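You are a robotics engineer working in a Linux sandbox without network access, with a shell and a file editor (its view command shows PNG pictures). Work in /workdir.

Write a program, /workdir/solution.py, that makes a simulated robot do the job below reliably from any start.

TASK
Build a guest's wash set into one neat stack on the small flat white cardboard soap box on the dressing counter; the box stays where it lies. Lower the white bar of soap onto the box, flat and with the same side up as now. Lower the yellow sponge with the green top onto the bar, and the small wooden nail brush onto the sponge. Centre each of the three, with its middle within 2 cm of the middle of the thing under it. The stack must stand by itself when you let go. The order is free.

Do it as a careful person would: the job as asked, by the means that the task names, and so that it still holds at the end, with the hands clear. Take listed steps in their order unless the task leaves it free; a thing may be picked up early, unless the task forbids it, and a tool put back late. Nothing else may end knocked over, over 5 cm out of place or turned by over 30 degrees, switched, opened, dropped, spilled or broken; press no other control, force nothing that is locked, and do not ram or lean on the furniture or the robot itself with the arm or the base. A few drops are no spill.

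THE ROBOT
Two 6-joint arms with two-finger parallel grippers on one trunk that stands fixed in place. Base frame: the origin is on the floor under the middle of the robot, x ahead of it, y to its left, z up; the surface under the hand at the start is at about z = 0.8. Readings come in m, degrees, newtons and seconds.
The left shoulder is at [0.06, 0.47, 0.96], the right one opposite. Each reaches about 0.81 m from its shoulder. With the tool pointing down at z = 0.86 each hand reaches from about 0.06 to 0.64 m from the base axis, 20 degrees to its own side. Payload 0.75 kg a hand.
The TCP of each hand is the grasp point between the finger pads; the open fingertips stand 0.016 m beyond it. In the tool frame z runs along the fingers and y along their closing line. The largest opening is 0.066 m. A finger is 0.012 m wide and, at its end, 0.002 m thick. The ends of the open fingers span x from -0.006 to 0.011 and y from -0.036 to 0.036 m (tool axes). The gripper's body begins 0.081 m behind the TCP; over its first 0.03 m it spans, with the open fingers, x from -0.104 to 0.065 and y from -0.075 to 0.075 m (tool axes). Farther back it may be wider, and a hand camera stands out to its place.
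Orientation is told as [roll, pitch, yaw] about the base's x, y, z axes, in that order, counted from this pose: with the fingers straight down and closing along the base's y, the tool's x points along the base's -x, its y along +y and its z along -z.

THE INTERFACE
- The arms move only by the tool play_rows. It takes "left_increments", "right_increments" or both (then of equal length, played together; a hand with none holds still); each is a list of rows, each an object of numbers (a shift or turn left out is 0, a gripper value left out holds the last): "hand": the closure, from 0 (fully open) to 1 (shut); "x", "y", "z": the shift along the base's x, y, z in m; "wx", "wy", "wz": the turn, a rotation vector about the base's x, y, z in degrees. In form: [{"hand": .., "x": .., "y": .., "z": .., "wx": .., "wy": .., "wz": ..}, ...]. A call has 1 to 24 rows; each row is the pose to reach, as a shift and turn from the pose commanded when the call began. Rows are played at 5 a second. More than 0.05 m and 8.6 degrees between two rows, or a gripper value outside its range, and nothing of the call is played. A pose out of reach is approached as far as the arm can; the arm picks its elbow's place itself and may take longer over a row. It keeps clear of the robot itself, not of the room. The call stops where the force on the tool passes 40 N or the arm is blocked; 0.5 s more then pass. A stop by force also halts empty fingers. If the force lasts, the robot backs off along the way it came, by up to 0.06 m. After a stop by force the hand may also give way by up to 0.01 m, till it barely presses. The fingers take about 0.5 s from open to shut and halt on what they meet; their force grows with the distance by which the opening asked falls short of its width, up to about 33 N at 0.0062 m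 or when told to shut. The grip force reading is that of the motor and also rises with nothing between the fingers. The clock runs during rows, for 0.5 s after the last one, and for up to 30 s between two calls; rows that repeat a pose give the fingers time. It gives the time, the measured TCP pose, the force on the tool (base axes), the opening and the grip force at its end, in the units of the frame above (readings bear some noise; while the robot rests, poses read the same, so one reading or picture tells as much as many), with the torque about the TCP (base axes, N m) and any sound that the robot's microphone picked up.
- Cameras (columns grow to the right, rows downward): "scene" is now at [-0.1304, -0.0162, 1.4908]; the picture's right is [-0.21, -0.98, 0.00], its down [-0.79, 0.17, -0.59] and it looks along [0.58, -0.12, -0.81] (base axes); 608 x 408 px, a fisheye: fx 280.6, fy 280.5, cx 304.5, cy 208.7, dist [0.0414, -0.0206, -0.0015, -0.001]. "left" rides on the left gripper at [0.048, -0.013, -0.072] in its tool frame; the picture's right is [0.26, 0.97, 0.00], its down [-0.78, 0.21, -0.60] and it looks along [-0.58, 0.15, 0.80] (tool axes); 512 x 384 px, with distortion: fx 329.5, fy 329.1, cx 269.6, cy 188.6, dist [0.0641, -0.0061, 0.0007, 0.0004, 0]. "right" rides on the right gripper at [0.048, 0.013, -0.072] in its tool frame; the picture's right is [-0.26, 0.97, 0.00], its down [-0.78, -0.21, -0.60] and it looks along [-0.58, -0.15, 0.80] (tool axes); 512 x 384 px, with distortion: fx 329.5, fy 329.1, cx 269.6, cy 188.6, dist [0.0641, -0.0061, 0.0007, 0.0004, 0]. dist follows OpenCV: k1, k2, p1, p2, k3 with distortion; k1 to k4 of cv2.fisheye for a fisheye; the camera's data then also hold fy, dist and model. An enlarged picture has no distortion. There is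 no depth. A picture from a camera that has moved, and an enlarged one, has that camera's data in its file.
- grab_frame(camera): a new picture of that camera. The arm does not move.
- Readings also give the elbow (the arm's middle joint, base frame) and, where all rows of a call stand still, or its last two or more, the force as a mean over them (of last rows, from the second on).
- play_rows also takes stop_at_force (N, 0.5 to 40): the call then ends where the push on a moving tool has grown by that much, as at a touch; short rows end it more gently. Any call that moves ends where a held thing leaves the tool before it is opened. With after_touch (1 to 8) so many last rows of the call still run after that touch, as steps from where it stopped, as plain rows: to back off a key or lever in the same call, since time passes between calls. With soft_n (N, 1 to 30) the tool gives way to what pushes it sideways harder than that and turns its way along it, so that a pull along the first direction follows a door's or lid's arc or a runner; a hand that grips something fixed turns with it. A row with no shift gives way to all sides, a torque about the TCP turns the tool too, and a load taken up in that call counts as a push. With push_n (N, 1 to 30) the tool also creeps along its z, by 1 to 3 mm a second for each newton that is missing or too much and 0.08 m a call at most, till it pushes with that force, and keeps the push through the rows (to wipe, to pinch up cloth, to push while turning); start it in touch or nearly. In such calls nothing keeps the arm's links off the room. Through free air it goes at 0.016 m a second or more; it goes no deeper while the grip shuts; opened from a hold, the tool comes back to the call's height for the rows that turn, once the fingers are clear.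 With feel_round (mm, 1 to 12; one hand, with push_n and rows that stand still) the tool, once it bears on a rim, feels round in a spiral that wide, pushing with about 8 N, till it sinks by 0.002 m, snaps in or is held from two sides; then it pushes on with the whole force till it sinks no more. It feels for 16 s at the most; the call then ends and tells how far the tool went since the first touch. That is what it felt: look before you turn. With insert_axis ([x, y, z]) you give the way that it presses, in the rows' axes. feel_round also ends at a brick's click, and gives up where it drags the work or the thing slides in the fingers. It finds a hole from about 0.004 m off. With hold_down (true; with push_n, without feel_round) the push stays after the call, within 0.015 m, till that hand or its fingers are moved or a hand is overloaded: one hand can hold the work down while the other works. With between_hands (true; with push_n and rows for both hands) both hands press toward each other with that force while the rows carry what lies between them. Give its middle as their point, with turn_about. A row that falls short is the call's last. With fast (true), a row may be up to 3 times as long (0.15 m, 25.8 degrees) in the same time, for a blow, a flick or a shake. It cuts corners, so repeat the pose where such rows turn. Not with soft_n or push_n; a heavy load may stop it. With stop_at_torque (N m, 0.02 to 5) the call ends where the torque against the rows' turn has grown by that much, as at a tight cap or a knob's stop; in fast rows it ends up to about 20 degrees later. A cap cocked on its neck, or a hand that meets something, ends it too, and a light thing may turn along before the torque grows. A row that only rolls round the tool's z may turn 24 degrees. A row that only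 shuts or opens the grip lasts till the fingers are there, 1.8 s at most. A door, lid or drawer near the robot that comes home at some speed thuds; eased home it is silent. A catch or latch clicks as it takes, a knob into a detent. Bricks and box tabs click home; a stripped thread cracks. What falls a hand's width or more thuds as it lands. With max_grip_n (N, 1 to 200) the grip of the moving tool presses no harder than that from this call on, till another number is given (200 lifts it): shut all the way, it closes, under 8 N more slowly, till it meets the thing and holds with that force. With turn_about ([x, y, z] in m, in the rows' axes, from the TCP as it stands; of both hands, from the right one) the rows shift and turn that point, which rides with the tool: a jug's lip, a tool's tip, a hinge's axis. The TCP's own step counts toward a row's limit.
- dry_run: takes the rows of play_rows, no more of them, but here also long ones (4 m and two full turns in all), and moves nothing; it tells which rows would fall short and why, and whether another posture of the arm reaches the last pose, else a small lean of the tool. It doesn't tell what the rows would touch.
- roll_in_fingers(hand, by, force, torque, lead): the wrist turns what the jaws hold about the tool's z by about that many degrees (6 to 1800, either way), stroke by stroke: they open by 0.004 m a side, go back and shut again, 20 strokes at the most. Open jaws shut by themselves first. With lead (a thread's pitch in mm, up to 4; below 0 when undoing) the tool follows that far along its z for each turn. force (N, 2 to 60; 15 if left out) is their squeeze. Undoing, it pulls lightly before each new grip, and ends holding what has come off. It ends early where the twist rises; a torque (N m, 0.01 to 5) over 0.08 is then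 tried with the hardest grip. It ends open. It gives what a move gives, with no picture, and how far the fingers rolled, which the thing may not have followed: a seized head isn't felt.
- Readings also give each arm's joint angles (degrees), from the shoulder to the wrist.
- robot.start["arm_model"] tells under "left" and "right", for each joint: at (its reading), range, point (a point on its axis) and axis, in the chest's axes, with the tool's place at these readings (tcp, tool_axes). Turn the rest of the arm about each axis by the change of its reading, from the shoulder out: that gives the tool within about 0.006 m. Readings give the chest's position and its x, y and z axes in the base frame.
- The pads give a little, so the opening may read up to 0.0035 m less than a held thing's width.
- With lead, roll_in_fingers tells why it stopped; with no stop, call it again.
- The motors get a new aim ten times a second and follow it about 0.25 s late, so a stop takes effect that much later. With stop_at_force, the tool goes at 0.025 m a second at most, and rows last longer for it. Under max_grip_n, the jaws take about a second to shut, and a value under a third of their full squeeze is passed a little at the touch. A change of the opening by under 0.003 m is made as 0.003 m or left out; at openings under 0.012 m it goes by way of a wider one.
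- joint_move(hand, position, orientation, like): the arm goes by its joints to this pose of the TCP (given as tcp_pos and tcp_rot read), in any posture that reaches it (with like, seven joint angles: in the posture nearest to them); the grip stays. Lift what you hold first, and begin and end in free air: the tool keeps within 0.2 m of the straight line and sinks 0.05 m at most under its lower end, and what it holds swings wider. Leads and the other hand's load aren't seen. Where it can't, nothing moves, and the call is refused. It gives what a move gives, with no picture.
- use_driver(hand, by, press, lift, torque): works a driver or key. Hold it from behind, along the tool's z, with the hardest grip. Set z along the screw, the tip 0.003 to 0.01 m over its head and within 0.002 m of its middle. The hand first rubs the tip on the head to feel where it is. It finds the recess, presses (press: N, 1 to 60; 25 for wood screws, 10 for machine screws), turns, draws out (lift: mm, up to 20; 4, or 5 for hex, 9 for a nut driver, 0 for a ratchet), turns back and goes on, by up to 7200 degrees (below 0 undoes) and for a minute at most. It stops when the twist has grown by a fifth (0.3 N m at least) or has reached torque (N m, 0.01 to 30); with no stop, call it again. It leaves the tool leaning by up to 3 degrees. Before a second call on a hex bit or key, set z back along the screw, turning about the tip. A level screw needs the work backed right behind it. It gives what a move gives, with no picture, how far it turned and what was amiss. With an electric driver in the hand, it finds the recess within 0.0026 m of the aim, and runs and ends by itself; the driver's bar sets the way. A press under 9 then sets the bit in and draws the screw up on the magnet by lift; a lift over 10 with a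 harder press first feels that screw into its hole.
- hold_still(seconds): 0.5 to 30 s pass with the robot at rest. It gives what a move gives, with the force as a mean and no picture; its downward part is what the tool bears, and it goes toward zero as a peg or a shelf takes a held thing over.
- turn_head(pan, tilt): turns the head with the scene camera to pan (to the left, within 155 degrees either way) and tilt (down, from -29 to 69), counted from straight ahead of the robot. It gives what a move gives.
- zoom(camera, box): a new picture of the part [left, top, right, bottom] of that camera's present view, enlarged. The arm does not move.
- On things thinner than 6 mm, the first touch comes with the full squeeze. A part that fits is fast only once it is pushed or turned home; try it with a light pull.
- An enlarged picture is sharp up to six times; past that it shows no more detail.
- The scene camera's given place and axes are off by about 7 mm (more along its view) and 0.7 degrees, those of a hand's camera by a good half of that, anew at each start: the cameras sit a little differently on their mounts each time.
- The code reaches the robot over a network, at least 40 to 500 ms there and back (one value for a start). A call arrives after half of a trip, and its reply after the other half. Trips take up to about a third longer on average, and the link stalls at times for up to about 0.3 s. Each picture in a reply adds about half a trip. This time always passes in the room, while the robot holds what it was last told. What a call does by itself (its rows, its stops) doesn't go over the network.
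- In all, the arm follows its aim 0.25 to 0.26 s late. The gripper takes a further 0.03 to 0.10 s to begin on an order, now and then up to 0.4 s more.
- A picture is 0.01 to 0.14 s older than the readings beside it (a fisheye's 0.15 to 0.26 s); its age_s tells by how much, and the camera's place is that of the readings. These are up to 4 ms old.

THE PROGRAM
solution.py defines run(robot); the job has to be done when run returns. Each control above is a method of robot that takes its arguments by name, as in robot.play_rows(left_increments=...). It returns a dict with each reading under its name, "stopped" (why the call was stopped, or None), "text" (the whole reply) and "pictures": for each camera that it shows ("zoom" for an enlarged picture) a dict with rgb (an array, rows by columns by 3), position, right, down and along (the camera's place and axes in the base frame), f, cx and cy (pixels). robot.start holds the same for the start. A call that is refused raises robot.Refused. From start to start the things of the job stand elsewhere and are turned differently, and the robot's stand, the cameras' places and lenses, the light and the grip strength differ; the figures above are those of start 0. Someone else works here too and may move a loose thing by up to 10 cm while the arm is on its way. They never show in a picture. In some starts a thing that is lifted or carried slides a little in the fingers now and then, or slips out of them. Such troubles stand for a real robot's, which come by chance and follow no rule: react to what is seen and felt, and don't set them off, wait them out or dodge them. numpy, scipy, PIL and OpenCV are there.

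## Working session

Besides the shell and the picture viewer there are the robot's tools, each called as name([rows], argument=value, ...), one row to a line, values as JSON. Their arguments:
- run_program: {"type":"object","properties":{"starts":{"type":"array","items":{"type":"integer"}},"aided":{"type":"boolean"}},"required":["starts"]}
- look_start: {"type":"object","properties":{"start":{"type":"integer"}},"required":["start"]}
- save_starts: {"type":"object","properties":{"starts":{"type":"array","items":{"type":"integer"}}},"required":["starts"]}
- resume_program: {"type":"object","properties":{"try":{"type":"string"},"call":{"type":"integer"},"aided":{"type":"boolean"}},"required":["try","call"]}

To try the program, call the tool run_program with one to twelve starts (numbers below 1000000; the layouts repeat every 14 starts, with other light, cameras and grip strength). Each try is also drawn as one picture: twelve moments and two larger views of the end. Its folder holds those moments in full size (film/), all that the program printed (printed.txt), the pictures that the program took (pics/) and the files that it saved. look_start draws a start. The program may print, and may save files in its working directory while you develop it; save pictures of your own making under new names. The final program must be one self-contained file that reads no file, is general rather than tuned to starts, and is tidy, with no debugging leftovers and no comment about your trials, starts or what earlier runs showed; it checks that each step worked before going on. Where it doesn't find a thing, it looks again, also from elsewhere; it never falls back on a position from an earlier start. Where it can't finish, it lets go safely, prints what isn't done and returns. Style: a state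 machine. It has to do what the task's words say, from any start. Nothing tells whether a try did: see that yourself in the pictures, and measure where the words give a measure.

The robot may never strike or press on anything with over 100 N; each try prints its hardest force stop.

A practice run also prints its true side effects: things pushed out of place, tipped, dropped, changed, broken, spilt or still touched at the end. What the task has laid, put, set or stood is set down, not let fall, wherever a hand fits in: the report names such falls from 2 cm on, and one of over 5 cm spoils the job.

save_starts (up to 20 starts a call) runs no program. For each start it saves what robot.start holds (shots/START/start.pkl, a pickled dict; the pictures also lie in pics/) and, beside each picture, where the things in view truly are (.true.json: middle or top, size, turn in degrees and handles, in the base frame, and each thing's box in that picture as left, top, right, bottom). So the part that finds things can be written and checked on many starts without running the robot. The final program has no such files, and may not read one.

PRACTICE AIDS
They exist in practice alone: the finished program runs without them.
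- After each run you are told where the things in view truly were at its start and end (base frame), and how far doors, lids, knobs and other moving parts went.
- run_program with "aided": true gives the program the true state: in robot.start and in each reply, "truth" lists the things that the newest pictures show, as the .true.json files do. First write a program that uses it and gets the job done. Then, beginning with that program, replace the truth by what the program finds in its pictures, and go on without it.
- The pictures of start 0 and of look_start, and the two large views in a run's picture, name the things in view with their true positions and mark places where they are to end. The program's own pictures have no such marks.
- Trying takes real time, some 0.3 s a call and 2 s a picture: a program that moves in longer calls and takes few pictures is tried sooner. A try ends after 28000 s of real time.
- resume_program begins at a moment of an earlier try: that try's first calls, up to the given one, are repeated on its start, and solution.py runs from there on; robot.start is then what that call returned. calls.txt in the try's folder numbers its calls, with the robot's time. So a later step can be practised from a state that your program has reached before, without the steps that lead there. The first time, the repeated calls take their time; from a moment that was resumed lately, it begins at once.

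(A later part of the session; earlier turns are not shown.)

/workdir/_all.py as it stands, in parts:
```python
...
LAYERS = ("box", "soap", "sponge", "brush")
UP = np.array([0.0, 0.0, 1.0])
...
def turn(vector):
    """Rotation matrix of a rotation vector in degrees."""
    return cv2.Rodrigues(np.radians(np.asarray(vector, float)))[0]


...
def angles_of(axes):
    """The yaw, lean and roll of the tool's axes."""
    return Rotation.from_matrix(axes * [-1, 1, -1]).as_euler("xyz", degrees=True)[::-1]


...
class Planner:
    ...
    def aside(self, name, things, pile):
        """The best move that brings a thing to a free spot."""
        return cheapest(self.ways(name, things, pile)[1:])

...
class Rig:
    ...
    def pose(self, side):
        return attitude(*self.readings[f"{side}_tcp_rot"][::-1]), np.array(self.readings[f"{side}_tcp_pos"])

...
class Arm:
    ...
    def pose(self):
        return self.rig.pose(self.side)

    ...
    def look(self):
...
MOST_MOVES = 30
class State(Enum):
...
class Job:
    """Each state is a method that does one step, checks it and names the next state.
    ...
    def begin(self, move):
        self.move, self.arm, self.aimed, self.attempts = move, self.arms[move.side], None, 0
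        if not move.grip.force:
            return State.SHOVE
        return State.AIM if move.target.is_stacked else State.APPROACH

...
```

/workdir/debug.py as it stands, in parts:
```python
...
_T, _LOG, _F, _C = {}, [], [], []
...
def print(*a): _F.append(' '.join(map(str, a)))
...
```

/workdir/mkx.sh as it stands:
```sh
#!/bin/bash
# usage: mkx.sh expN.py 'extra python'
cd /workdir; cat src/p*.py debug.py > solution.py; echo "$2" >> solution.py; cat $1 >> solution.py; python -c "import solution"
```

```bash
cd /workdir && grep -h "^ @" runs/019*/log.txt | sort | awk -F'|' '{print $1 "|" $3 "|" $4}' | cut -c4-140; grep -n "def let_go" -A8 runs/019_start35/solution.py | head -12
```

```text
(13, 0.027, 0.008, (14,)) yaw -142 | -4,2,0 y-2 +3 w8 f13 | rel -3,1
(13, 0.027, 0.008, (14,)) yaw -143 | -4,2,0 y-4 +3 w8 f14 | rel -5,0
(13, 0.027, 0.008, (14,)) yaw -154 | 1,-1,1 y5 +2 w15 f12 | rel -5,-4
(13, 0.027, 0.008, (14,)) yaw -50 | -6,-1,-1 y1 +5 w9 f14 | rel -3,-0
(13, 0.027, 0.008, (14,)) yaw 46 | 3,0,-0 y2 +3 w15 f12 | rel -5,1
(13, 0.027, 0.008, (14,)) yaw 48 | -3,4,7 y-3 +3 w7 f17 | rel -5,-0
(13, 0.027, 0.008, (8,)) yaw -137 | -5,1,2 y-3 +3 w15 f5 | rel -3,1
(13, 0.027, 0.008, (8,)) yaw -137 | -5,2,-2 y-2 +4 w13 f7 | rel -2,-2
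(13, 0.027, 0.008, (8,)) yaw -139 | -6,-2,0 y-3 +3 w15 f5 | rel -3,-3
(13, 0.027, 0.008, (8,)) yaw -143 | -5,2,-1 y-1 +3 w13 f7 | rel -4,1
(13, 0.027, 0.008, (8,)) yaw 47 | -5,0,3 y-3 +0 w14 f5 | rel -3,2
(13, 0.027, 0.008, (8,)) yaw 48 | -0,2,-3 y0 +7 w25 f5 | rel -2,-1
(13, 0.027, 0.014, (0.026,)) yaw -141 | -1,1,0 y-2 +1 w28 f4 | rel -4,-0
(13, 0.027, 0.014, (0.026,)) yaw -155 | 0,-2,-1 y-4 +2 w27 f5 | rel -4,1
(13, 0.027, 0.014, (0.026,)) yaw -155 | 2,-2,-1 y-2 +2 w27 f5 | rel -4,1
(13, 0.027, 0.014, (0.026,)) yaw -51 | 3,2,-2 y3 +1 w27 f5 | rel -3,-1
(13, 0.027, 0.014, (0.026,)) yaw 48 | 2,0,-1 y-1 +2 w25 f5 | rel -4,2
(13, 0.027, 0.014, (0.026,)) yaw 49 !! a move was stopped: stopped in row 4 (left hand): the held thing left ||
(13, 0.027, 0.014, (0.036, 6)) yaw -135 | 0,-0,-0 y-1 +1 w31 f4 | rel -4,-1
(13, 0.027, 0.014, (0.036, 6)) yaw -152 | 3,-2,-14 y-0 +22 w29 f3 | rel -2,0
(13, 0.027, 0.014, (0.036, 6)) yaw -153 | 0,-2,-1 y-4 +2 w30 f4 | rel -4,0
(13, 0.027, 0.014, (0.036, 6)) yaw -50 | 2,-0,-2 y-0 +2 w33 f4 | rel -4,0
(13, 0.027, 0.014, (0.036, 6)) yaw 46 | -0,2,-1 y-1 +1 w32 f4 | rel -3,0
(13, 0.027, 0.014, (0.036, 6)) yaw 48 | 1,2,-8 y2 +13 w29 f4 | rel -2,1
(13, 0.027, 0.014, (14,)) yaw -147 | 3,-1,-2 y1 +3 w15 f12 | rel -6,-1
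(13, 0.027, 0.014, (14,)) yaw -155 | 1,-0,-3 y4 +5 w14 f12 | rel -6,-0
(13, 0.027, 0.014, (14,)) yaw -50 | 3,2,-2 y-2 +4 w14 f13 | rel -7,-0
(13, 0.027, 0.014, (14,)) yaw -50 | 5,1,1 y-3 +2 w15 f12 | rel -3,-1
(13, 0.027, 0.014, (14,)) yaw 46 | 3,0,-0 y3 +3 w15 f12 | rel -5,1
(13, 0.027, 0.014, (14,)) yaw 47 | 4,1,0 y4 +2 w15 f12 | rel -4,2
(13, 0.027, 0.014, (4,)) yaw -154 | -1,-3,-1 y1 +2 w38 f3 | rel -3,0
(13, 0.027, 0.014, (4,)) yaw -157 | 1,-0,-1 y1 +2 w36 f3 | rel -2,-0
(13, 0.027, 0.014, (4,)) yaw -49 | 1,0,1 y2 +2 w37 f3 | rel -2,-1
(13, 0.027, 0.014, (4,)) yaw -49 | 2,0,-1 y2 +1 w36 f3 | rel -1,-0
(13, 0.027, 0.014, (4,)) yaw 45 | -1,1,-2 y1 +3 w36 f3 | rel -2,2
(13, 0.027, 0.014, (4,)) yaw 45 | 1,-1,-1 y1 +4 w38 f3 | rel -1,0
(13, 0.027, 0.014, (8,)) yaw -135 | 2,-1,-1 y-3 +2 w26 f5 | rel -3,0
(13, 0.027, 0.014, (8,)) yaw -143 | -5,1,-1 y-1 +3 w13 f7 | rel -4,-0
(13, 0.027, 0.014, (8,)) yaw -155 | 2,-2,-0 y-2 +1 w26 f5 | rel -4,0
(13, 0.027, 0.014, (8,)) yaw -48 | 4,1,-2 y4 +5 w20 f6 | rel -5,-1
(13, 0.027, 0.014, (8,)) yaw 46 | 2,1,-1 y-1 +1 w25 f5 | rel -4,1
(13, 0.027, 0.014, (8,)) yaw 48 | 1,0,-0 y-2 +2 w25 f5 | rel -4,0
(20, 0.028, 0.012, (8,)) yaw -135 | 2,-3,-13 y-4 +28 w22 f5 | rel -3,-1
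(20, 0.028, 0.012, (8,)) yaw -143 | 1,-0,-0 y4 +2 w22 f6 | rel -4,0
(20, 0.028, 0.012, (8,)) yaw -145 | -0,0,-6 y0 +13 w21 f6 | rel -5,0
(20, 0.028, 0.012, (8,)) yaw -153 | 0,-2,-0 y-3 +1 w26 f5 | rel -5,-1
(20, 0.028, 0.012, (8,)) yaw 45 | 3,-1,-1 y-3 +3 w25 f5 | rel -3,0
(20, 0.028, 0.012, (8,)) yaw 47 | 3,-1,-0 y-2 +5 w27 f5 | rel -3,0
782:    def let_go(self, opening):
783-        """Open little by little, so that nothing springs out of the fingers."""
784-        steps = np.arange(opening, self.opening, -0.004)[::-1]
785-        self.rig.call("play_rows", **{f"{self.side}_increments": [
786-            {"hand": closure(step)} for step in [*steps, opening, opening]]})
787-
788-    def glide(self, goal, pace=0.012):
789-        """A short straight move of the command, at so many m a row."""
790-        self.play(straight(self.command, goal, pace) + [goal])
```

```bash
cd /workdir && cat > exp13.py <<'E'

_V = {'force': 14, 'k': 0}
_grips0 = grips_for
def grips_for(name, shape):
    g = _grips0(name, shape)
    return [replace(x, force=_V['force'], widths=(0.004, 0.05)) for x in g] if name == 'sponge' else g
EMPTY = 0.003
MOST_TROUBLES = 40; MOST_MOVES = 60
_plan0 = Job.plan
def _plan1(self):
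    things = self.things
    if self.planner and things['soap'].is_stacked:
        self.planner.failures.clear(); self.failed_states[:] = [State.GRASP] * 3
        _V['k'] += 1
        if _V['k'] > CYCLES: return State.DONE
        if things['sponge'].is_stacked:
            self.pile = {n: things[n] for n in LAYERS[:3]}
            return self.begin(self.planner.aside('sponge', things, self.pile))
        _V['n'] = _V.get('n', int(things['box'].x * 1e4)) + 1; _V['force'] = FORCES[_V['n'] % len(FORCES)]
    return _plan0(self)
Job.plan = _plan1
_rel0 = Job.release
def _rel1(self):
    m = self.move
    if m.name != 'sponge': return _rel0(self)
    H = turn(UP * angles_of(self.arm.pose[0])[0]); c0, s0, w = _T['sponge'][0].copy(), _T['soap'][0].copy(), self.arm.opening; t0 = _T['sponge'][2]
    r = _rel0(self); self.arm.look()
    f = lambda d: '(%.0f,%.0f,%.0f)' % tuple(d @ H * 1e3)
    print(f" @ F{m.grip.force} {m.grip.heading} w{w*1e3:.0f} t{t0} rel {f(_T['sponge'][0] - c0)}", f"STACK before {f(c0 - s0)} after {f(_T['sponge'][0] - _T['soap'][0])} t{_T['sponge'][2]} soap {f(_T['soap'][0] - s0)}" if m.target.is_stacked else '')
    return r
Job.release = _rel1
PICS = True
E
./mkx.sh exp13.py 'FORCES=(9,14,22); CYCLES=14'
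```

```text
(no output)
```

run_program(starts=[60,64,67,74,58,55], aided=true)

```text
start 60: the program ran to its end; ended at 1338 s after 1030 calls; force stops 0; side effects: none; picture: runs/029_start60/film.png
truly, at the start (base frame, m): bar of soap middle [0.518, 0.018, 0.815], turned 0.0 degrees; soap box middle [0.507, 0.116, 0.817], turned 149.0 degrees; sponge middle [0.467, 0.239, 0.816]; nail brush middle [0.416, -0.106, 0.817], turned 0.0 degrees; pink hair roller middle [0.655, -0.615, 0.834], turned -90.0 degrees; top right drawer middle [0.542, -0.65, 0.668], slid to 0.0 (shut 0.0, open 0.41); pink hair roller middle [0.67, -0.55, 0.834], turned -90.0 degrees; hand mirror middle [0.692, -0.75, 0.806], turned -48.0 degrees; lid middle [0.675, -0.425, 0.848], turned -80.0 degrees; body butter jar middle [0.675, -0.425, 0.825], turned -80.0 degrees
truly, at the end (base frame, m): bar of soap middle [0.508, 0.118, 0.849], turned -20.0 degrees; soap box middle [0.507, 0.116, 0.817], turned 149.0 degrees; sponge middle [0.52, 0.131, 0.877]; nail brush middle [0.416, -0.106, 0.817], turned 0.0 degrees; lid middle [0.675, -0.425, 0.848], turned -80.0 degrees; powder brush middle [0.7, 0.39, 0.873], turned -90.0 degrees; body butter jar middle [0.675, -0.425, 0.825], turned -80.0 degrees; pink hair roller middle [0.67, -0.55, 0.834], turned -90.0 degrees; pink hair roller middle [0.655, -0.615, 0.834], turned -90.0 degrees
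truly, parts that move: top right drawer slides from 0 (shut) to 410 (open) mm: 0 at the start, 0 to 0 on the way, 0 at the end; top middle drawer slides from 0 (shut) to 410 (open) mm: 0 at the start, 0 to 0 on the way, 0 at the end; dryer switch slides from 0 (shut) to 14 (open) mm: -0 at the start, -0 to -0 on the way, -0 at the end; wide counter drawer slides from 0 (shut) to 410 (open) mm: 0 at the start, 0 to 0 on the way, 0 at the end; cleaner start key slides from 0 (shut) to 2 (open) mm: -0 at the start, -0 to -0 on the way, -0 at the end; jewelry cleaner lid turns from 0 (shut) to 104 (open) degrees: -0 at the start, -0 to -0 on the way, -0 at the end; second middle drawer slides from 0 (shut) to 410 (open) mm: 0 at the start, 0 to 0 on the way, 0 at the end
APPROACH: the soap is not where it was; GRASP: the fingers do not close on the sponge soap(0,2,32,y11,t0) sponge(7,16,28,y3,t+6)

start 64: the program ran to its end; ended at 1666 s after 1098 calls; force stops 0; side effects: none; picture: runs/029_start64/film.png
truly, at the start (base frame, m): bar of soap middle [0.493, -0.02, 0.815], turned 0.0 degrees; soap box middle [0.5, 0.11, 0.817], turned -90.0 degrees; sponge middle [0.409, 0.195, 0.816]; nail brush middle [0.331, -0.007, 0.817], turned 0.0 degrees; pink hair roller middle [0.605, -0.615, 0.834], turned -90.0 degrees; dryer switch middle [0.652, 0.171, 0.847], slid to -0.0 (shut 0.0, open 0.014); pink hair roller middle [0.62, -0.55, 0.834], turned -90.0 degrees; powder brush middle [0.65, 0.39, 0.873], turned -90.0 degrees; top middle drawer middle [0.492, 0.28, 0.667], slid to 0.0 (shut 0.0, open 0.41); top right drawer middle [0.492, -0.65, 0.668], slid to 0.0 (shut 0.0, open 0.41); hand mirror middle [0.642, -0.75, 0.806], turned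 -48.0 degrees; lid middle [0.625, -0.425, 0.848], turned -80.0 degrees; trinket dish middle [0.62, -0.02, 0.809], turned -90.0 degrees; roller heater switch middle [0.735, -0.674, 0.862], slid to 0.0 (shut 0.0, open 0.018); plum hair dryer middle [0.687, 0.227, 0.833], turned -90.0 degrees; body butter jar middle [0.625, -0.425, 0.825], turned -80.0 degrees
truly, at the end (base frame, m): bar of soap middle [0.498, 0.1, 0.849], turned 92.0 degrees; soap box middle [0.5, 0.11, 0.817], turned -90.0 degrees; sponge middle [0.492, 0.098, 0.879]; nail brush middle [0.331, -0.007, 0.817], turned 0.0 degrees; lid middle [0.625, -0.425, 0.848], turned -80.0 degrees; powder brush middle [0.65, 0.39, 0.873], turned -90.0 degrees; body butter jar middle [0.625, -0.425, 0.825], turned -80.0 degrees; pink hair roller middle [0.62, -0.55, 0.834], turned -90.0 degrees; pink hair roller middle [0.605, -0.615, 0.834], turned -90.0 degrees; toothbrush head middle [0.714, -0.395, 0.992], turned -90.0 degrees; top middle drawer middle [0.492, 0.28, 0.667], slid to 0.0 (shut 0.0, open 0.41); comb middle [0.64, -0.265, 0.802], turned -52.0 degrees
truly, parts that move: dryer switch slides from 0 (shut) to 14 (open) mm: -0 at the start, -0 to -0 on the way, -0 at the end; top middle drawer slides from 0 (shut) to 410 (open) mm: 0 at the start, 0 to 0 on the way, 0 at the end; top right drawer slides from 0 (shut) to 410 (open) mm: 0 at the start, 0 to 0 on the way, 0 at the end; roller heater switch slides from 0 (shut) to 18 (open) mm: 0 at the start, 0 to 0 on the way, 0 at the end; toothbrush button slides from 0 (shut) to 2 (open) mm: -0 at the start, -0 to -0 on the way, -0 at the end; wide counter drawer slides from 0 (shut) to 410 (open) mm: 0 at the start, 0 to 0 on the way, 0 at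 the end; cleaner start key slides from 0 (shut) to 2 (open) mm: -0 at the start, -0 to -0 on the way, -0 at the end; jewelry cleaner lid turns from 0 (shut) to 104 (open) degrees: -0 at the start, -0 to -0 on the way, -0 at the end
 soap(-10,2,32,y2,t0) sponge(-2,6,30,y-24,t+7)

start 67: the program ran to its end; ended at 1396 s after 1101 calls; force stops 0; side effects: none; picture: runs/029_start67/film.png
truly, at the start (base frame, m): bar of soap middle [0.399, -0.025, 0.815], turned 0.0 degrees; soap box middle [0.465, 0.119, 0.817], turned 172.0 degrees; sponge middle [0.353, 0.139, 0.816]; nail brush middle [0.475, 0.047, 0.817], turned 0.0 degrees; dryer switch middle [0.652, 0.221, 0.847], slid to -0.0 (shut 0.0, open 0.014); powder brush middle [0.65, 0.44, 0.873], turned -90.0 degrees; plum hair dryer middle [0.687, 0.277, 0.833], turned -90.0 degrees; top middle drawer middle [0.492, 0.33, 0.667], slid to 0.0 (shut 0.0, open 0.41); gold ring middle [0.62, 0.03, 0.807], turned -90.0 degrees; trinket dish middle [0.62, 0.03, 0.809], turned -90.0 degrees; silver bangle middle [0.585, -0.085, 0.806], turned -90.0 degrees; wide counter drawer middle [0.491, -0.14, 0.685], slid to 0.0 (shut 0.0, open 0.41)
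truly, at the end (base frame, m): bar of soap middle [0.467, 0.122, 0.849], turned -9.0 degrees; soap box middle [0.465, 0.119, 0.817], turned 172.0 degrees; sponge middle [0.36, 0.272, 0.816]; nail brush middle [0.49, 0.06, 0.817], turned -15.0 degrees; lid middle [0.625, -0.375, 0.848], turned -80.0 degrees; powder brush middle [0.65, 0.44, 0.873], turned -90.0 degrees; pink hair roller middle [0.62, -0.5, 0.834], turned -90.0 degrees; body butter jar middle [0.625, -0.375, 0.825], turned -80.0 degrees; pink hair roller middle [0.605, -0.565, 0.834], turned -90.0 degrees; toothbrush head middle [0.714, -0.345, 0.992], turned -90.0 degrees; top middle drawer middle [0.492, 0.33, 0.667], slid to 0.0 (shut 0.0, open 0.41); toothbrush button middle [0.7, -0.345, 0.904], slid to -0.0 (shut 0.0, open 0.002); dryer switch middle [0.652, 0.221, 0.847], slid to -0.0 (shut 0.0, open 0.014)
truly, parts that move: dryer switch slides from 0 (shut) to 14 (open) mm: -0 at the start, -0 to -0 on the way, -0 at the end; top middle drawer slides from 0 (shut) to 410 (open) mm: 0 at the start, 0 to 0 on the way, 0 at the end; wide counter drawer slides from 0 (shut) to 410 (open) mm: 0 at the start, 0 to 0 on the way, 0 at the end; toothbrush button slides from 0 (shut) to 2 (open) mm: -0 at the start, -0 to -0 on the way, -0 at the end; cleaner start key slides from 0 (shut) to 2 (open) mm: -0 at the start, -0 to -0 on the way, -0 at the end; jewelry cleaner lid turns from 0 (shut) to 104 (open) degrees: -0 at the start, -0 to -0 on the way, -0 at the end; second middle drawer slides from 0 (shut) to 410 (open) mm: 0 at the start, 0 to 0 on the way, 0 at the end
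CARRY: a move was stopped: stopped in row 5 (l soap(2,3,32,y-1,t0)

start 74: the program ran to its end; ended at 1303 s after 979 calls; force stops 0; side effects: none; picture: runs/029_start74/film.png
truly, at the start (base frame, m): bar of soap middle [0.518, 0.018, 0.815], turned 0.0 degrees; soap box middle [0.507, 0.116, 0.817], turned 149.0 degrees; sponge middle [0.467, 0.239, 0.816]; nail brush middle [0.416, -0.106, 0.817], turned 0.0 degrees; silver bangle middle [0.635, -0.135, 0.806], turned -90.0 degrees; gold ring middle [0.67, -0.02, 0.807], turned -90.0 degrees; trinket dish middle [0.67, -0.02, 0.809], turned -90.0 degrees; wide counter drawer middle [0.541, -0.19, 0.685], slid to 0.0 (shut 0.0, open 0.41); dryer switch middle [0.702, 0.171, 0.847], slid to -0.0 (shut 0.0, open 0.014); powder brush middle [0.7, 0.39, 0.873], turned -90.0 degrees; comb middle [0.69, -0.265, 0.802], turned -52.0 degrees; top middle drawer middle [0.542, 0.28, 0.667], slid to 0.0 (shut 0.0, open 0.41)
truly, at the end (base frame, m): bar of soap middle [0.49, 0.135, 0.849], turned -32.0 degrees; soap box middle [0.492, 0.136, 0.817], turned 141.0 degrees; sponge middle [0.416, 0.286, 0.816]; nail brush middle [0.416, -0.106, 0.817], turned 0.0 degrees; lid middle [0.675, -0.425, 0.848], turned -80.0 degrees; body butter jar middle [0.675, -0.425, 0.825], turned -80.0 degrees; powder brush middle [0.7, 0.39, 0.873], turned -90.0 degrees; pink hair roller middle [0.67, -0.55, 0.834], turned -90.0 degrees; pink hair roller middle [0.655, -0.615, 0.834], turned -90.0 degrees
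truly, parts that move: wide counter drawer slides from 0 (shut) to 410 (open) mm: 0 at the start, 0 to 0 on the way, 0 at the end; dryer switch slides from 0 (shut) to 14 (open) mm: -0 at the start, -0 to -0 on the way, -0 at the end; top middle drawer slides from 0 (shut) to 410 (open) mm: 0 at the start, 0 to 0 on the way, 0 at the end; cleaner start key slides from 0 (shut) to 2 (open) mm: -0 at the start, -0 to -0 on the way, -0 at the end; jewelry cleaner lid turns from 0 (shut) to 104 (open) degrees: -0 at the start, -0 to -0 on the way, -0 at the end; second middle drawer slides from 0 (shut) to 410 (open) mm: 0 at the start, 0 to 0 on the way, 0 at the end
AIM: the soap has moved; AIM: the soap has moved; AIM: the soap has moved; CARRY: a move was stopped: stopped in row 9 (l soap(-1,-2,32,y7,t0)

start 58: the program ran to its end; ended at 1531 s after 1112 calls; force stops 0; side effects: none; picture: runs/029_start58/film.png
truly, at the start (base frame, m): bar of soap middle [0.404, -0.082, 0.815], turned 0.0 degrees; soap box middle [0.486, 0.136, 0.817], turned 104.0 degrees; sponge middle [0.326, 0.235, 0.816]; nail brush middle [0.416, -0.015, 0.817], turned 0.0 degrees; silver bangle middle [0.585, -0.135, 0.806], turned -90.0 degrees; dryer switch middle [0.652, 0.171, 0.847], slid to -0.0 (shut 0.0, open 0.014); gold ring middle [0.62, -0.02, 0.807], turned -90.0 degrees; trinket dish middle [0.62, -0.02, 0.809], turned -90.0 degrees; wide counter drawer middle [0.491, -0.19, 0.685], slid to 0.0 (shut 0.0, open 0.41); powder brush middle [0.65, 0.39, 0.873], turned -90.0 degrees
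truly, at the end (base frame, m): bar of soap middle [0.486, 0.132, 0.849], turned -77.0 degrees; soap box middle [0.486, 0.136, 0.817], turned 104.0 degrees; sponge middle [0.37, 0.128, 0.816]; nail brush middle [0.416, -0.015, 0.817], turned 0.0 degrees; lid middle [0.625, -0.425, 0.848], turned -80.0 degrees; powder brush middle [0.65, 0.39, 0.873], turned -90.0 degrees; body butter jar middle [0.625, -0.425, 0.825], turned -80.0 degrees; pink hair roller middle [0.62, -0.55, 0.834], turned -90.0 degrees; pink hair roller middle [0.605, -0.615, 0.834], turned -90.0 degrees; toothbrush head middle [0.714, -0.395, 0.992], turned -90.0 degrees; top middle drawer middle [0.492, 0.28, 0.667], slid to 0.0 (shut 0.0, open 0.41); comb middle [0.64, -0.265, 0.802], turned -52.0 degrees; electric toothbrush middle [0.715, -0.395, 0.884], turned -90.0 degrees
truly, parts that move: dryer switch slides from 0 (shut) to 14 (open) mm: -0 at the start, -0 to -0 on the way, -0 at the end; wide counter drawer slides from 0 (shut) to 410 (open) mm: 0 at the start, 0 to 0 on the way, 0 at the end; top middle drawer slides from 0 (shut) to 410 (open) mm: 0 at the start, 0 to 0 on the way, 0 at the end; toothbrush button slides from 0 (shut) to 2 (open) mm: -0 at the start, -0 to -0 on the way, -0 at the end; cleaner start key slides from 0 (shut) to 2 (open) mm: -0 at the start, -0 to -0 on the way, -0 at the end; jewelry cleaner lid turns from 0 (shut) to 104 (open) degrees: -0 at the start, -0 to -0 on the way, -0 at the end; second middle drawer slides from 0 (shut) to 410 (open) mm: 0 at the start, 0 to 0 on the way, 0 at the end
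 soap(4,-1,32,y-1,t0)

start 55: the program ran to its end; ended at 1447 s after 1103 calls; force stops 0; side effects: none; picture: runs/029_start55/film.png
truly, at the start (base frame, m): bar of soap middle [0.497, -0.058, 0.815], turned 0.0 degrees; soap box middle [0.478, 0.134, 0.817], turned 95.0 degrees; sponge middle [0.314, 0.242, 0.816]; nail brush middle [0.386, -0.03, 0.817], turned 0.0 degrees; silver bangle middle [0.585, -0.135, 0.806], turned -90.0 degrees; dryer switch middle [0.652, 0.171, 0.847], slid to -0.0 (shut 0.0, open 0.014); gold ring middle [0.62, -0.02, 0.807], turned -90.0 degrees; trinket dish middle [0.62, -0.02, 0.809], turned -90.0 degrees; powder brush middle [0.65, 0.39, 0.873], turned -90.0 degrees; wide counter drawer middle [0.491, -0.19, 0.685], slid to 0.0 (shut 0.0, open 0.41); top middle drawer middle [0.492, 0.28, 0.667], slid to 0.0 (shut 0.0, open 0.41); plum hair dryer middle [0.687, 0.227, 0.833], turned -90.0 degrees; comb middle [0.64, -0.265, 0.802], turned -52.0 degrees
truly, at the end (base frame, m): bar of soap middle [0.477, 0.135, 0.849], turned 97.0 degrees; soap box middle [0.478, 0.134, 0.817], turned 95.0 degrees; sponge middle [0.371, 0.106, 0.816]; nail brush middle [0.386, -0.03, 0.817], turned 0.0 degrees; lid middle [0.625, -0.425, 0.848], turned -80.0 degrees; powder brush middle [0.65, 0.39, 0.873], turned -90.0 degrees; body butter jar middle [0.625, -0.425, 0.825], turned -80.0 degrees; pink hair roller middle [0.62, -0.55, 0.834], turned -90.0 degrees; pink hair roller middle [0.605, -0.615, 0.834], turned -90.0 degrees; toothbrush head middle [0.714, -0.395, 0.992], turned -90.0 degrees; top middle drawer middle [0.492, 0.28, 0.667], slid to 0.0 (shut 0.0, open 0.41); comb middle [0.64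, -0.265, 0.802], turned -52.0 degrees; electric toothbrush middle [0.715, -0.395, 0.884], turned -90.0 degrees
truly, parts that move: dryer switch slides from 0 (shut) to 14 (open) mm: -0 at the start, -0 to -0 on the way, -0 at the end; wide counter drawer slides from 0 (shut) to 410 (open) mm: 0 at the start, 0 to 0 on the way, 0 at the end; top middle drawer slides from 0 (shut) to 410 (open) mm: 0 at the start, 0 to 0 on the way, 0 at the end; cleaner start key slides from 0 (shut) to 2 (open) mm: -0 at the start, -0 to -0 on the way, -0 at the end; jewelry cleaner lid turns from 0 (shut) to 104 (open) degrees: -0 at the start, -0 to -0 on the way, -0 at the end; second middle drawer slides from 0 (shut) to 410 (open) mm: 0 at the start, 0 to 0 on the way, 0 at the end
 soap(1,1,32,y2,t0)
```

```bash
cd /workdir; for f in runs/029*/log.txt; do echo "== $f"; grep -E "^ @|^[A-Z]|overlap 0.[0-8]" $f | cut -c1-130; done
```

```text
== runs/029_start55/log.txt
 @ F9 -45 w22 t+3 rel (-4,0,-1) STACK before (2,2,32) after (-2,2,31) t+3 soap (0,0,0)
 @ F9 -45 w13 t+1 rel (-3,-1,-2) 
 @ F14 -45 w13 t+4 rel (-13,2,-5) STACK before (-1,3,34) after (-14,5,29) t+5 soap (0,0,0)
 @ F14 -45 w13 t+12 rel (-9,-4,-4) 
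   overlap 0.87
 @ F22 -45 w11 t+4 rel (-5,2,-1) STACK before (2,3,32) after (-3,5,31) t+4 soap (0,0,0)
 @ F22 -45 w6 t+3 rel (-3,3,-1) 
 @ F9 -45 w22 t+3 rel (-4,2,-2) STACK before (0,4,32) after (-4,6,30) t+5 soap (0,0,0)
 @ F9 -45 w14 t+2 rel (-2,-1,0) 
 @ F14 -45 w15 t+4 rel (-5,1,-2) STACK before (3,1,33) after (-2,2,31) t+3 soap (0,0,0)
 @ F14 -45 w9 t+2 rel (-3,0,-1) 
 @ F22 -45 w12 t+4 rel (-4,0,-2) STACK before (1,5,32) after (-3,5,30) t+5 soap (0,0,0)
 @ F22 -45 w6 t+2 rel (-4,3,-1) 
 @ F9 -45 w22 t+2 rel (-5,4,-2) STACK before (0,1,32) after (-5,5,30) t+5 soap (0,0,0)
 @ F9 -45 w14 t+2 rel (-1,-0,-1) 
== runs/029_start58/log.txt
 @ F14 -45 w16 t+2 rel (-3,1,0) STACK before (6,1,31) after (3,2,31) t+1 soap (1,1,0)
 @ F14 -45 w16 t+1 rel (-4,-1,0) 
 @ F22 -45 w12 t+3 rel (-5,1,-4) STACK before (3,1,35) after (-2,1,31) t+0 soap (0,0,0)
 @ F22 -45 w7 t+1 rel (-4,0,0) 
 @ F9 -45 w20 t+3 rel (-3,-1,-2) STACK before (2,2,33) after (-1,2,31) t+0 soap (0,0,0)
 @ F9 -45 w19 t+3 rel (-4,-1,-1) 
 @ F14 -45 w16 t+3 rel (-4,0,-4) STACK before (-0,2,35) after (-4,2,31) t+0 soap (0,0,0)
 @ F14 -45 w14 t+4 rel (-6,0,0) 
 @ F22 -45 w11 t+2 rel (-4,0,-4) STACK before (1,3,35) after (-2,3,31) t+0 soap (0,0,0)
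 @ F22 -45 w9 t+7 rel (-7,0,-4) 
 @ F9 -45 w21 t+4 rel (-3,-2,-2) STACK before (3,1,33) after (1,-1,31) t+1 soap (0,0,0)
 @ F9 -45 w19 t+4 rel (-6,0,0) 
 @ F14 -45 w15 t+2 rel (-4,3,-2) STACK before (3,-1,33) after (-2,3,31) t+0 soap (0,0,0)
 @ F14 -45 w15 t+3 rel (-5,1,0) 
== runs/029_start60/log.txt
APPROACH: the soap is not where it was
 @ F14 45 w15 t+2 rel (-4,-1,-1) STACK before (3,-3,32) after (-1,-4,31) t+3 soap (0,0,0)
 @ F14 -45 w14 t+3 rel (-6,0,-1) 
 @ F22 -45 w12 t+3 rel (-4,1,0) STACK before (7,1,31) after (2,2,31) t+0 soap (1,-0,0)
 @ F22 45 w6 t+1 rel (-5,-1,0) 
 @ F9 -45 w24 t+2 rel (-3,-1,0) STACK before (7,1,31) after (4,-0,31) t+3 soap (0,0,0)
 @ F9 -45 w15 t+1 rel (-4,0,0) 
 @ F14 -45 w15 t+3 rel (-2,-1,0) STACK before (8,-1,31) after (6,-2,31) t+4 soap (0,0,0)
 @ F14 -45 w13 t+4 rel (-6,1,-2) 
 @ F22 -45 w11 t+4 rel (-3,1,-1) STACK before (4,-0,32) after (2,1,31) t+0 soap (0,0,0)
 @ F22 -45 w7 t+1 rel (-5,1,0) 
 @ F9 -45 w22 t+2 rel (-4,1,0) STACK before (7,-0,31) after (3,1,31) t+1 soap (0,0,0)
 @ F9 45 w13 t+1 rel (-1,-7,0) 
 @ F14 -45 w14 t+3 rel (-1,-0,-1) STACK before (7,-0,32) after (5,-1,31) t+3 soap (0,0,0)
GRASP: the fingers do not close on the sponge
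== runs/029_start64/log.txt
 @ F9 45 w14 t+6 rel (-2,0,-5) STACK before (-6,2,36) after (-8,2,31) t+0 soap (0,0,0)
 @ F9 45 w21 t+6 rel (-6,1,-3) 
 @ F14 45 w15 t+4 rel (-3,25,16) STACK before (3,3,34) after (-0,28,50) t+12 soap (0,0,0)
   overlap 0.89
 @ F22 45 w10 t+5 rel (-8,-3,-2) STACK before (1,6,33) after (-8,3,31) t+0 soap (0,1,0)
 @ F22 45 w6 t+2 rel (-3,3,-1) 
 @ F9 45 w24 t+4 rel (-1,5,-4) STACK before (3,3,34) after (2,8,30) t+7 soap (0,0,0)
 @ F9 45 w13 t+1 rel (-3,-1,0) 
 @ F14 45 w15 t+4 rel (-3,3,-3) STACK before (4,3,33) after (1,6,30) t+7 soap (0,0,0)
 @ F14 45 w11 t+7 rel (-8,2,-5) 
   overlap 0.84
 @ F22 45 w6 t+4 rel (-2,1,-3) STACK before (-3,7,34) after (-5,8,31) t+6 soap (0,0,0)
 @ F22 45 w7 t+8 rel (-5,2,-4) 
   overlap 0.86
 @ F9 45 w15 t+3 rel (-3,1,0) STACK before (-4,3,31) after (-7,5,31) t+0 soap (0,0,0)
 @ F9 45 w14 t+2 rel (-4,0,-1) 
 @ F14 45 w15 t+4 rel (-2,2,-3) STACK before (3,4,33) after (1,6,30) t+7 soap (0,0,0)
== runs/029_start67/log.txt
CARRY: a move was stopped: stopped in row 5 (left hand): the held thing left the tool; the commanded pose is now the measured one
 @ F14 45 w9 t+2 rel (-11,-6,-4) STACK before (-1,-2,33) after (-13,-8,29) t+5 soap (0,0,0)
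 @ F14 45 w8 t+2 rel (-4,-4,0) 
 @ F22 45 w12 t+3 rel (-4,0,-4) STACK before (5,1,35) after (1,2,31) t+0 soap (0,0,0)
 @ F22 45 w12 t+4 rel (-8,0,-1) 
 @ F9 45 w25 t+5 rel (-5,-1,-4) STACK before (5,4,35) after (0,2,31) t+0 soap (0,0,0)
 @ F9 45 w12 t+1 rel (-4,-2,0) 
 @ F14 45 w16 t+5 rel (-8,-5,-3) STACK before (6,2,34) after (-2,-4,31) t+4 soap (0,0,0)
 @ F14 45 w8 t+2 rel (-4,-6,0) 
 @ F22 45 w12 t+3 rel (-6,-1,-5) STACK before (6,1,36) after (0,0,31) t+1 soap (0,0,0)
 @ F22 45 w7 t+1 rel (-6,1,-1) 
 @ F9 45 w25 t+5 rel (-4,0,-3) STACK before (5,1,34) after (1,2,31) t+0 soap (0,0,0)
 @ F9 45 w14 t+4 rel (-5,-2,-1) 
 @ F14 45 w16 t+5 rel (-6,-1,-5) STACK before (6,2,36) after (1,1,31) t+1 soap (0,0,0)
 @ F14 45 w10 t+3 rel (-6,0,-1) 
== runs/029_start74/log.txt
   overlap 0.82
 @ F9 45 w13 t+4 rel (-6,-4,-2) STACK before (-5,-1,31) after (-11,-5,29) t+5 soap (0,0,0)
 @ F9 -45 w22 t+5 rel (-7,1,-2) 
 @ F14 -45 w14 t+3 rel (-1,-0,-3) STACK before (10,-3,33) after (8,-3,30) t+5 soap (1,-0,0)
 @ F14 -45 w12 t+5 rel (-7,-1,-2) 
AIM: the soap has moved
 @ F9 -45 w23 t+3 rel (-3,-1,-2) STACK before (9,-2,32) after (6,-3,30) t+6 soap (0,0,0)
 @ F9 -45 w16 t+13 rel (-11,2,-8) 
AIM: the soap has moved
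AIM: the soap has moved
CARRY: a move was stopped: stopped in row 9 (left hand): the held thing left the tool; the commanded pose is now the measured one
   overlap 0.89
 @ F14 -45 w14 t+1 rel (-4,-0,-1) STACK before (11,-0,32) after (6,-0,31) t+4 soap (1,-0,0)
 @ F14 -45 w13 t+3 rel (-6,1,-1) 
   overlap 0.88
 @ F22 -45 w12 t+5 rel (-4,1,-1) STACK before (9,-1,32) after (5,0,31) t+3 soap (0,0,0)
 @ F22 45 w7 t+0 rel (-2,1,-1) 
```

```bash
cd /workdir && ls && wc -l src/*.py && cat mk.sh mkx.sh ed.py
```

```text
_all.py
col.py
data.py
debug.py
dev.py
ed.py
err.pkl
ev.py
exp1.py
exp10.py
exp11.py
exp12.py
exp13.py
exp2.py
exp3.py
exp4.py
exp5.py
exp6.py
exp7.py
exp8.py
exp9.py
final_v22.py
items.pkl
lib0.py
lib1.py
mk.sh
mkx.sh
off.pkl
pics
rp.py
runs
shots
sm.py
soapA.pkl
soapB.pkl
soapC.pkl
solution.py
src
src_v1
src_v20
src_v21
src_v22
start0
t1.py
t_33.py
t_aim.py
t_b.py
t_b2.py
t_cl.py
t_end.py
t_err.py
t_face.py
t_find.py
t_finger.py
t_gap.py
t_ink.py
t_ink2.py
t_j.py
t_joint.py
t_let.py
t_low.py
t_low2.py
t_mp.py
t_mp2.py
t_off.py
t_plan.py
t_po.py
t_reg.py
t_rel.py
t_ridge.py
t_rz.py
t_seat.py
t_seat2.py
t_seat3.py
t_seat4.py
t_sg.py
t_shape.py
t_shape2.py
t_slip.py
t_soap.py
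t_sp.py
t_survey.py
t_sv.py
t_sv2.py
t_tr.py
t_v.py
t_z.py
tl.py
tr.py
v
vw.py
  181 src/p1_base.py
  217 src/p2_vision.py
  218 src/p3_survey.py
  291 src/p4_plan.py
  327 src/p5_arm.py
  355 src/p6_job.py
 1589 total
#!/bin/bash
cd /workdir; cat src/p*.py > solution.py; [ "$1" = final ] || cat debug.py >> solution.py; python -c "import solution"
#!/bin/bash
# usage: mkx.sh expN.py 'extra python'
cd /workdir; cat src/p*.py debug.py > solution.py; echo "$2" >> solution.py; cat $1 >> solution.py; python -c "import solution"
def sub(path, old, new, count=1):
    path='/workdir/src/'+{'1':'p1_base','2':'p2_vision','3':'p3_survey','4':'p4_plan','5':'p5_arm','6':'p6_job'}[str(path)]+'.py'
    s=open(path).read(); assert old in s, (path, old[:70]); open(path,'w').write(s.replace(old,new,count))
def block(path, start, end, new):
    path='/workdir/src/'+{'1':'p1_base','2':'p2_vision','3':'p3_survey','4':'p4_plan','5':'p5_arm','6':'p6_job'}[str(path)]+'.py'
    s=open(path).read(); a=s.index(start); b=s.index(end,a+1) if end else len(s); open(path,'w').write(s[:a]+new+s[b:])
```

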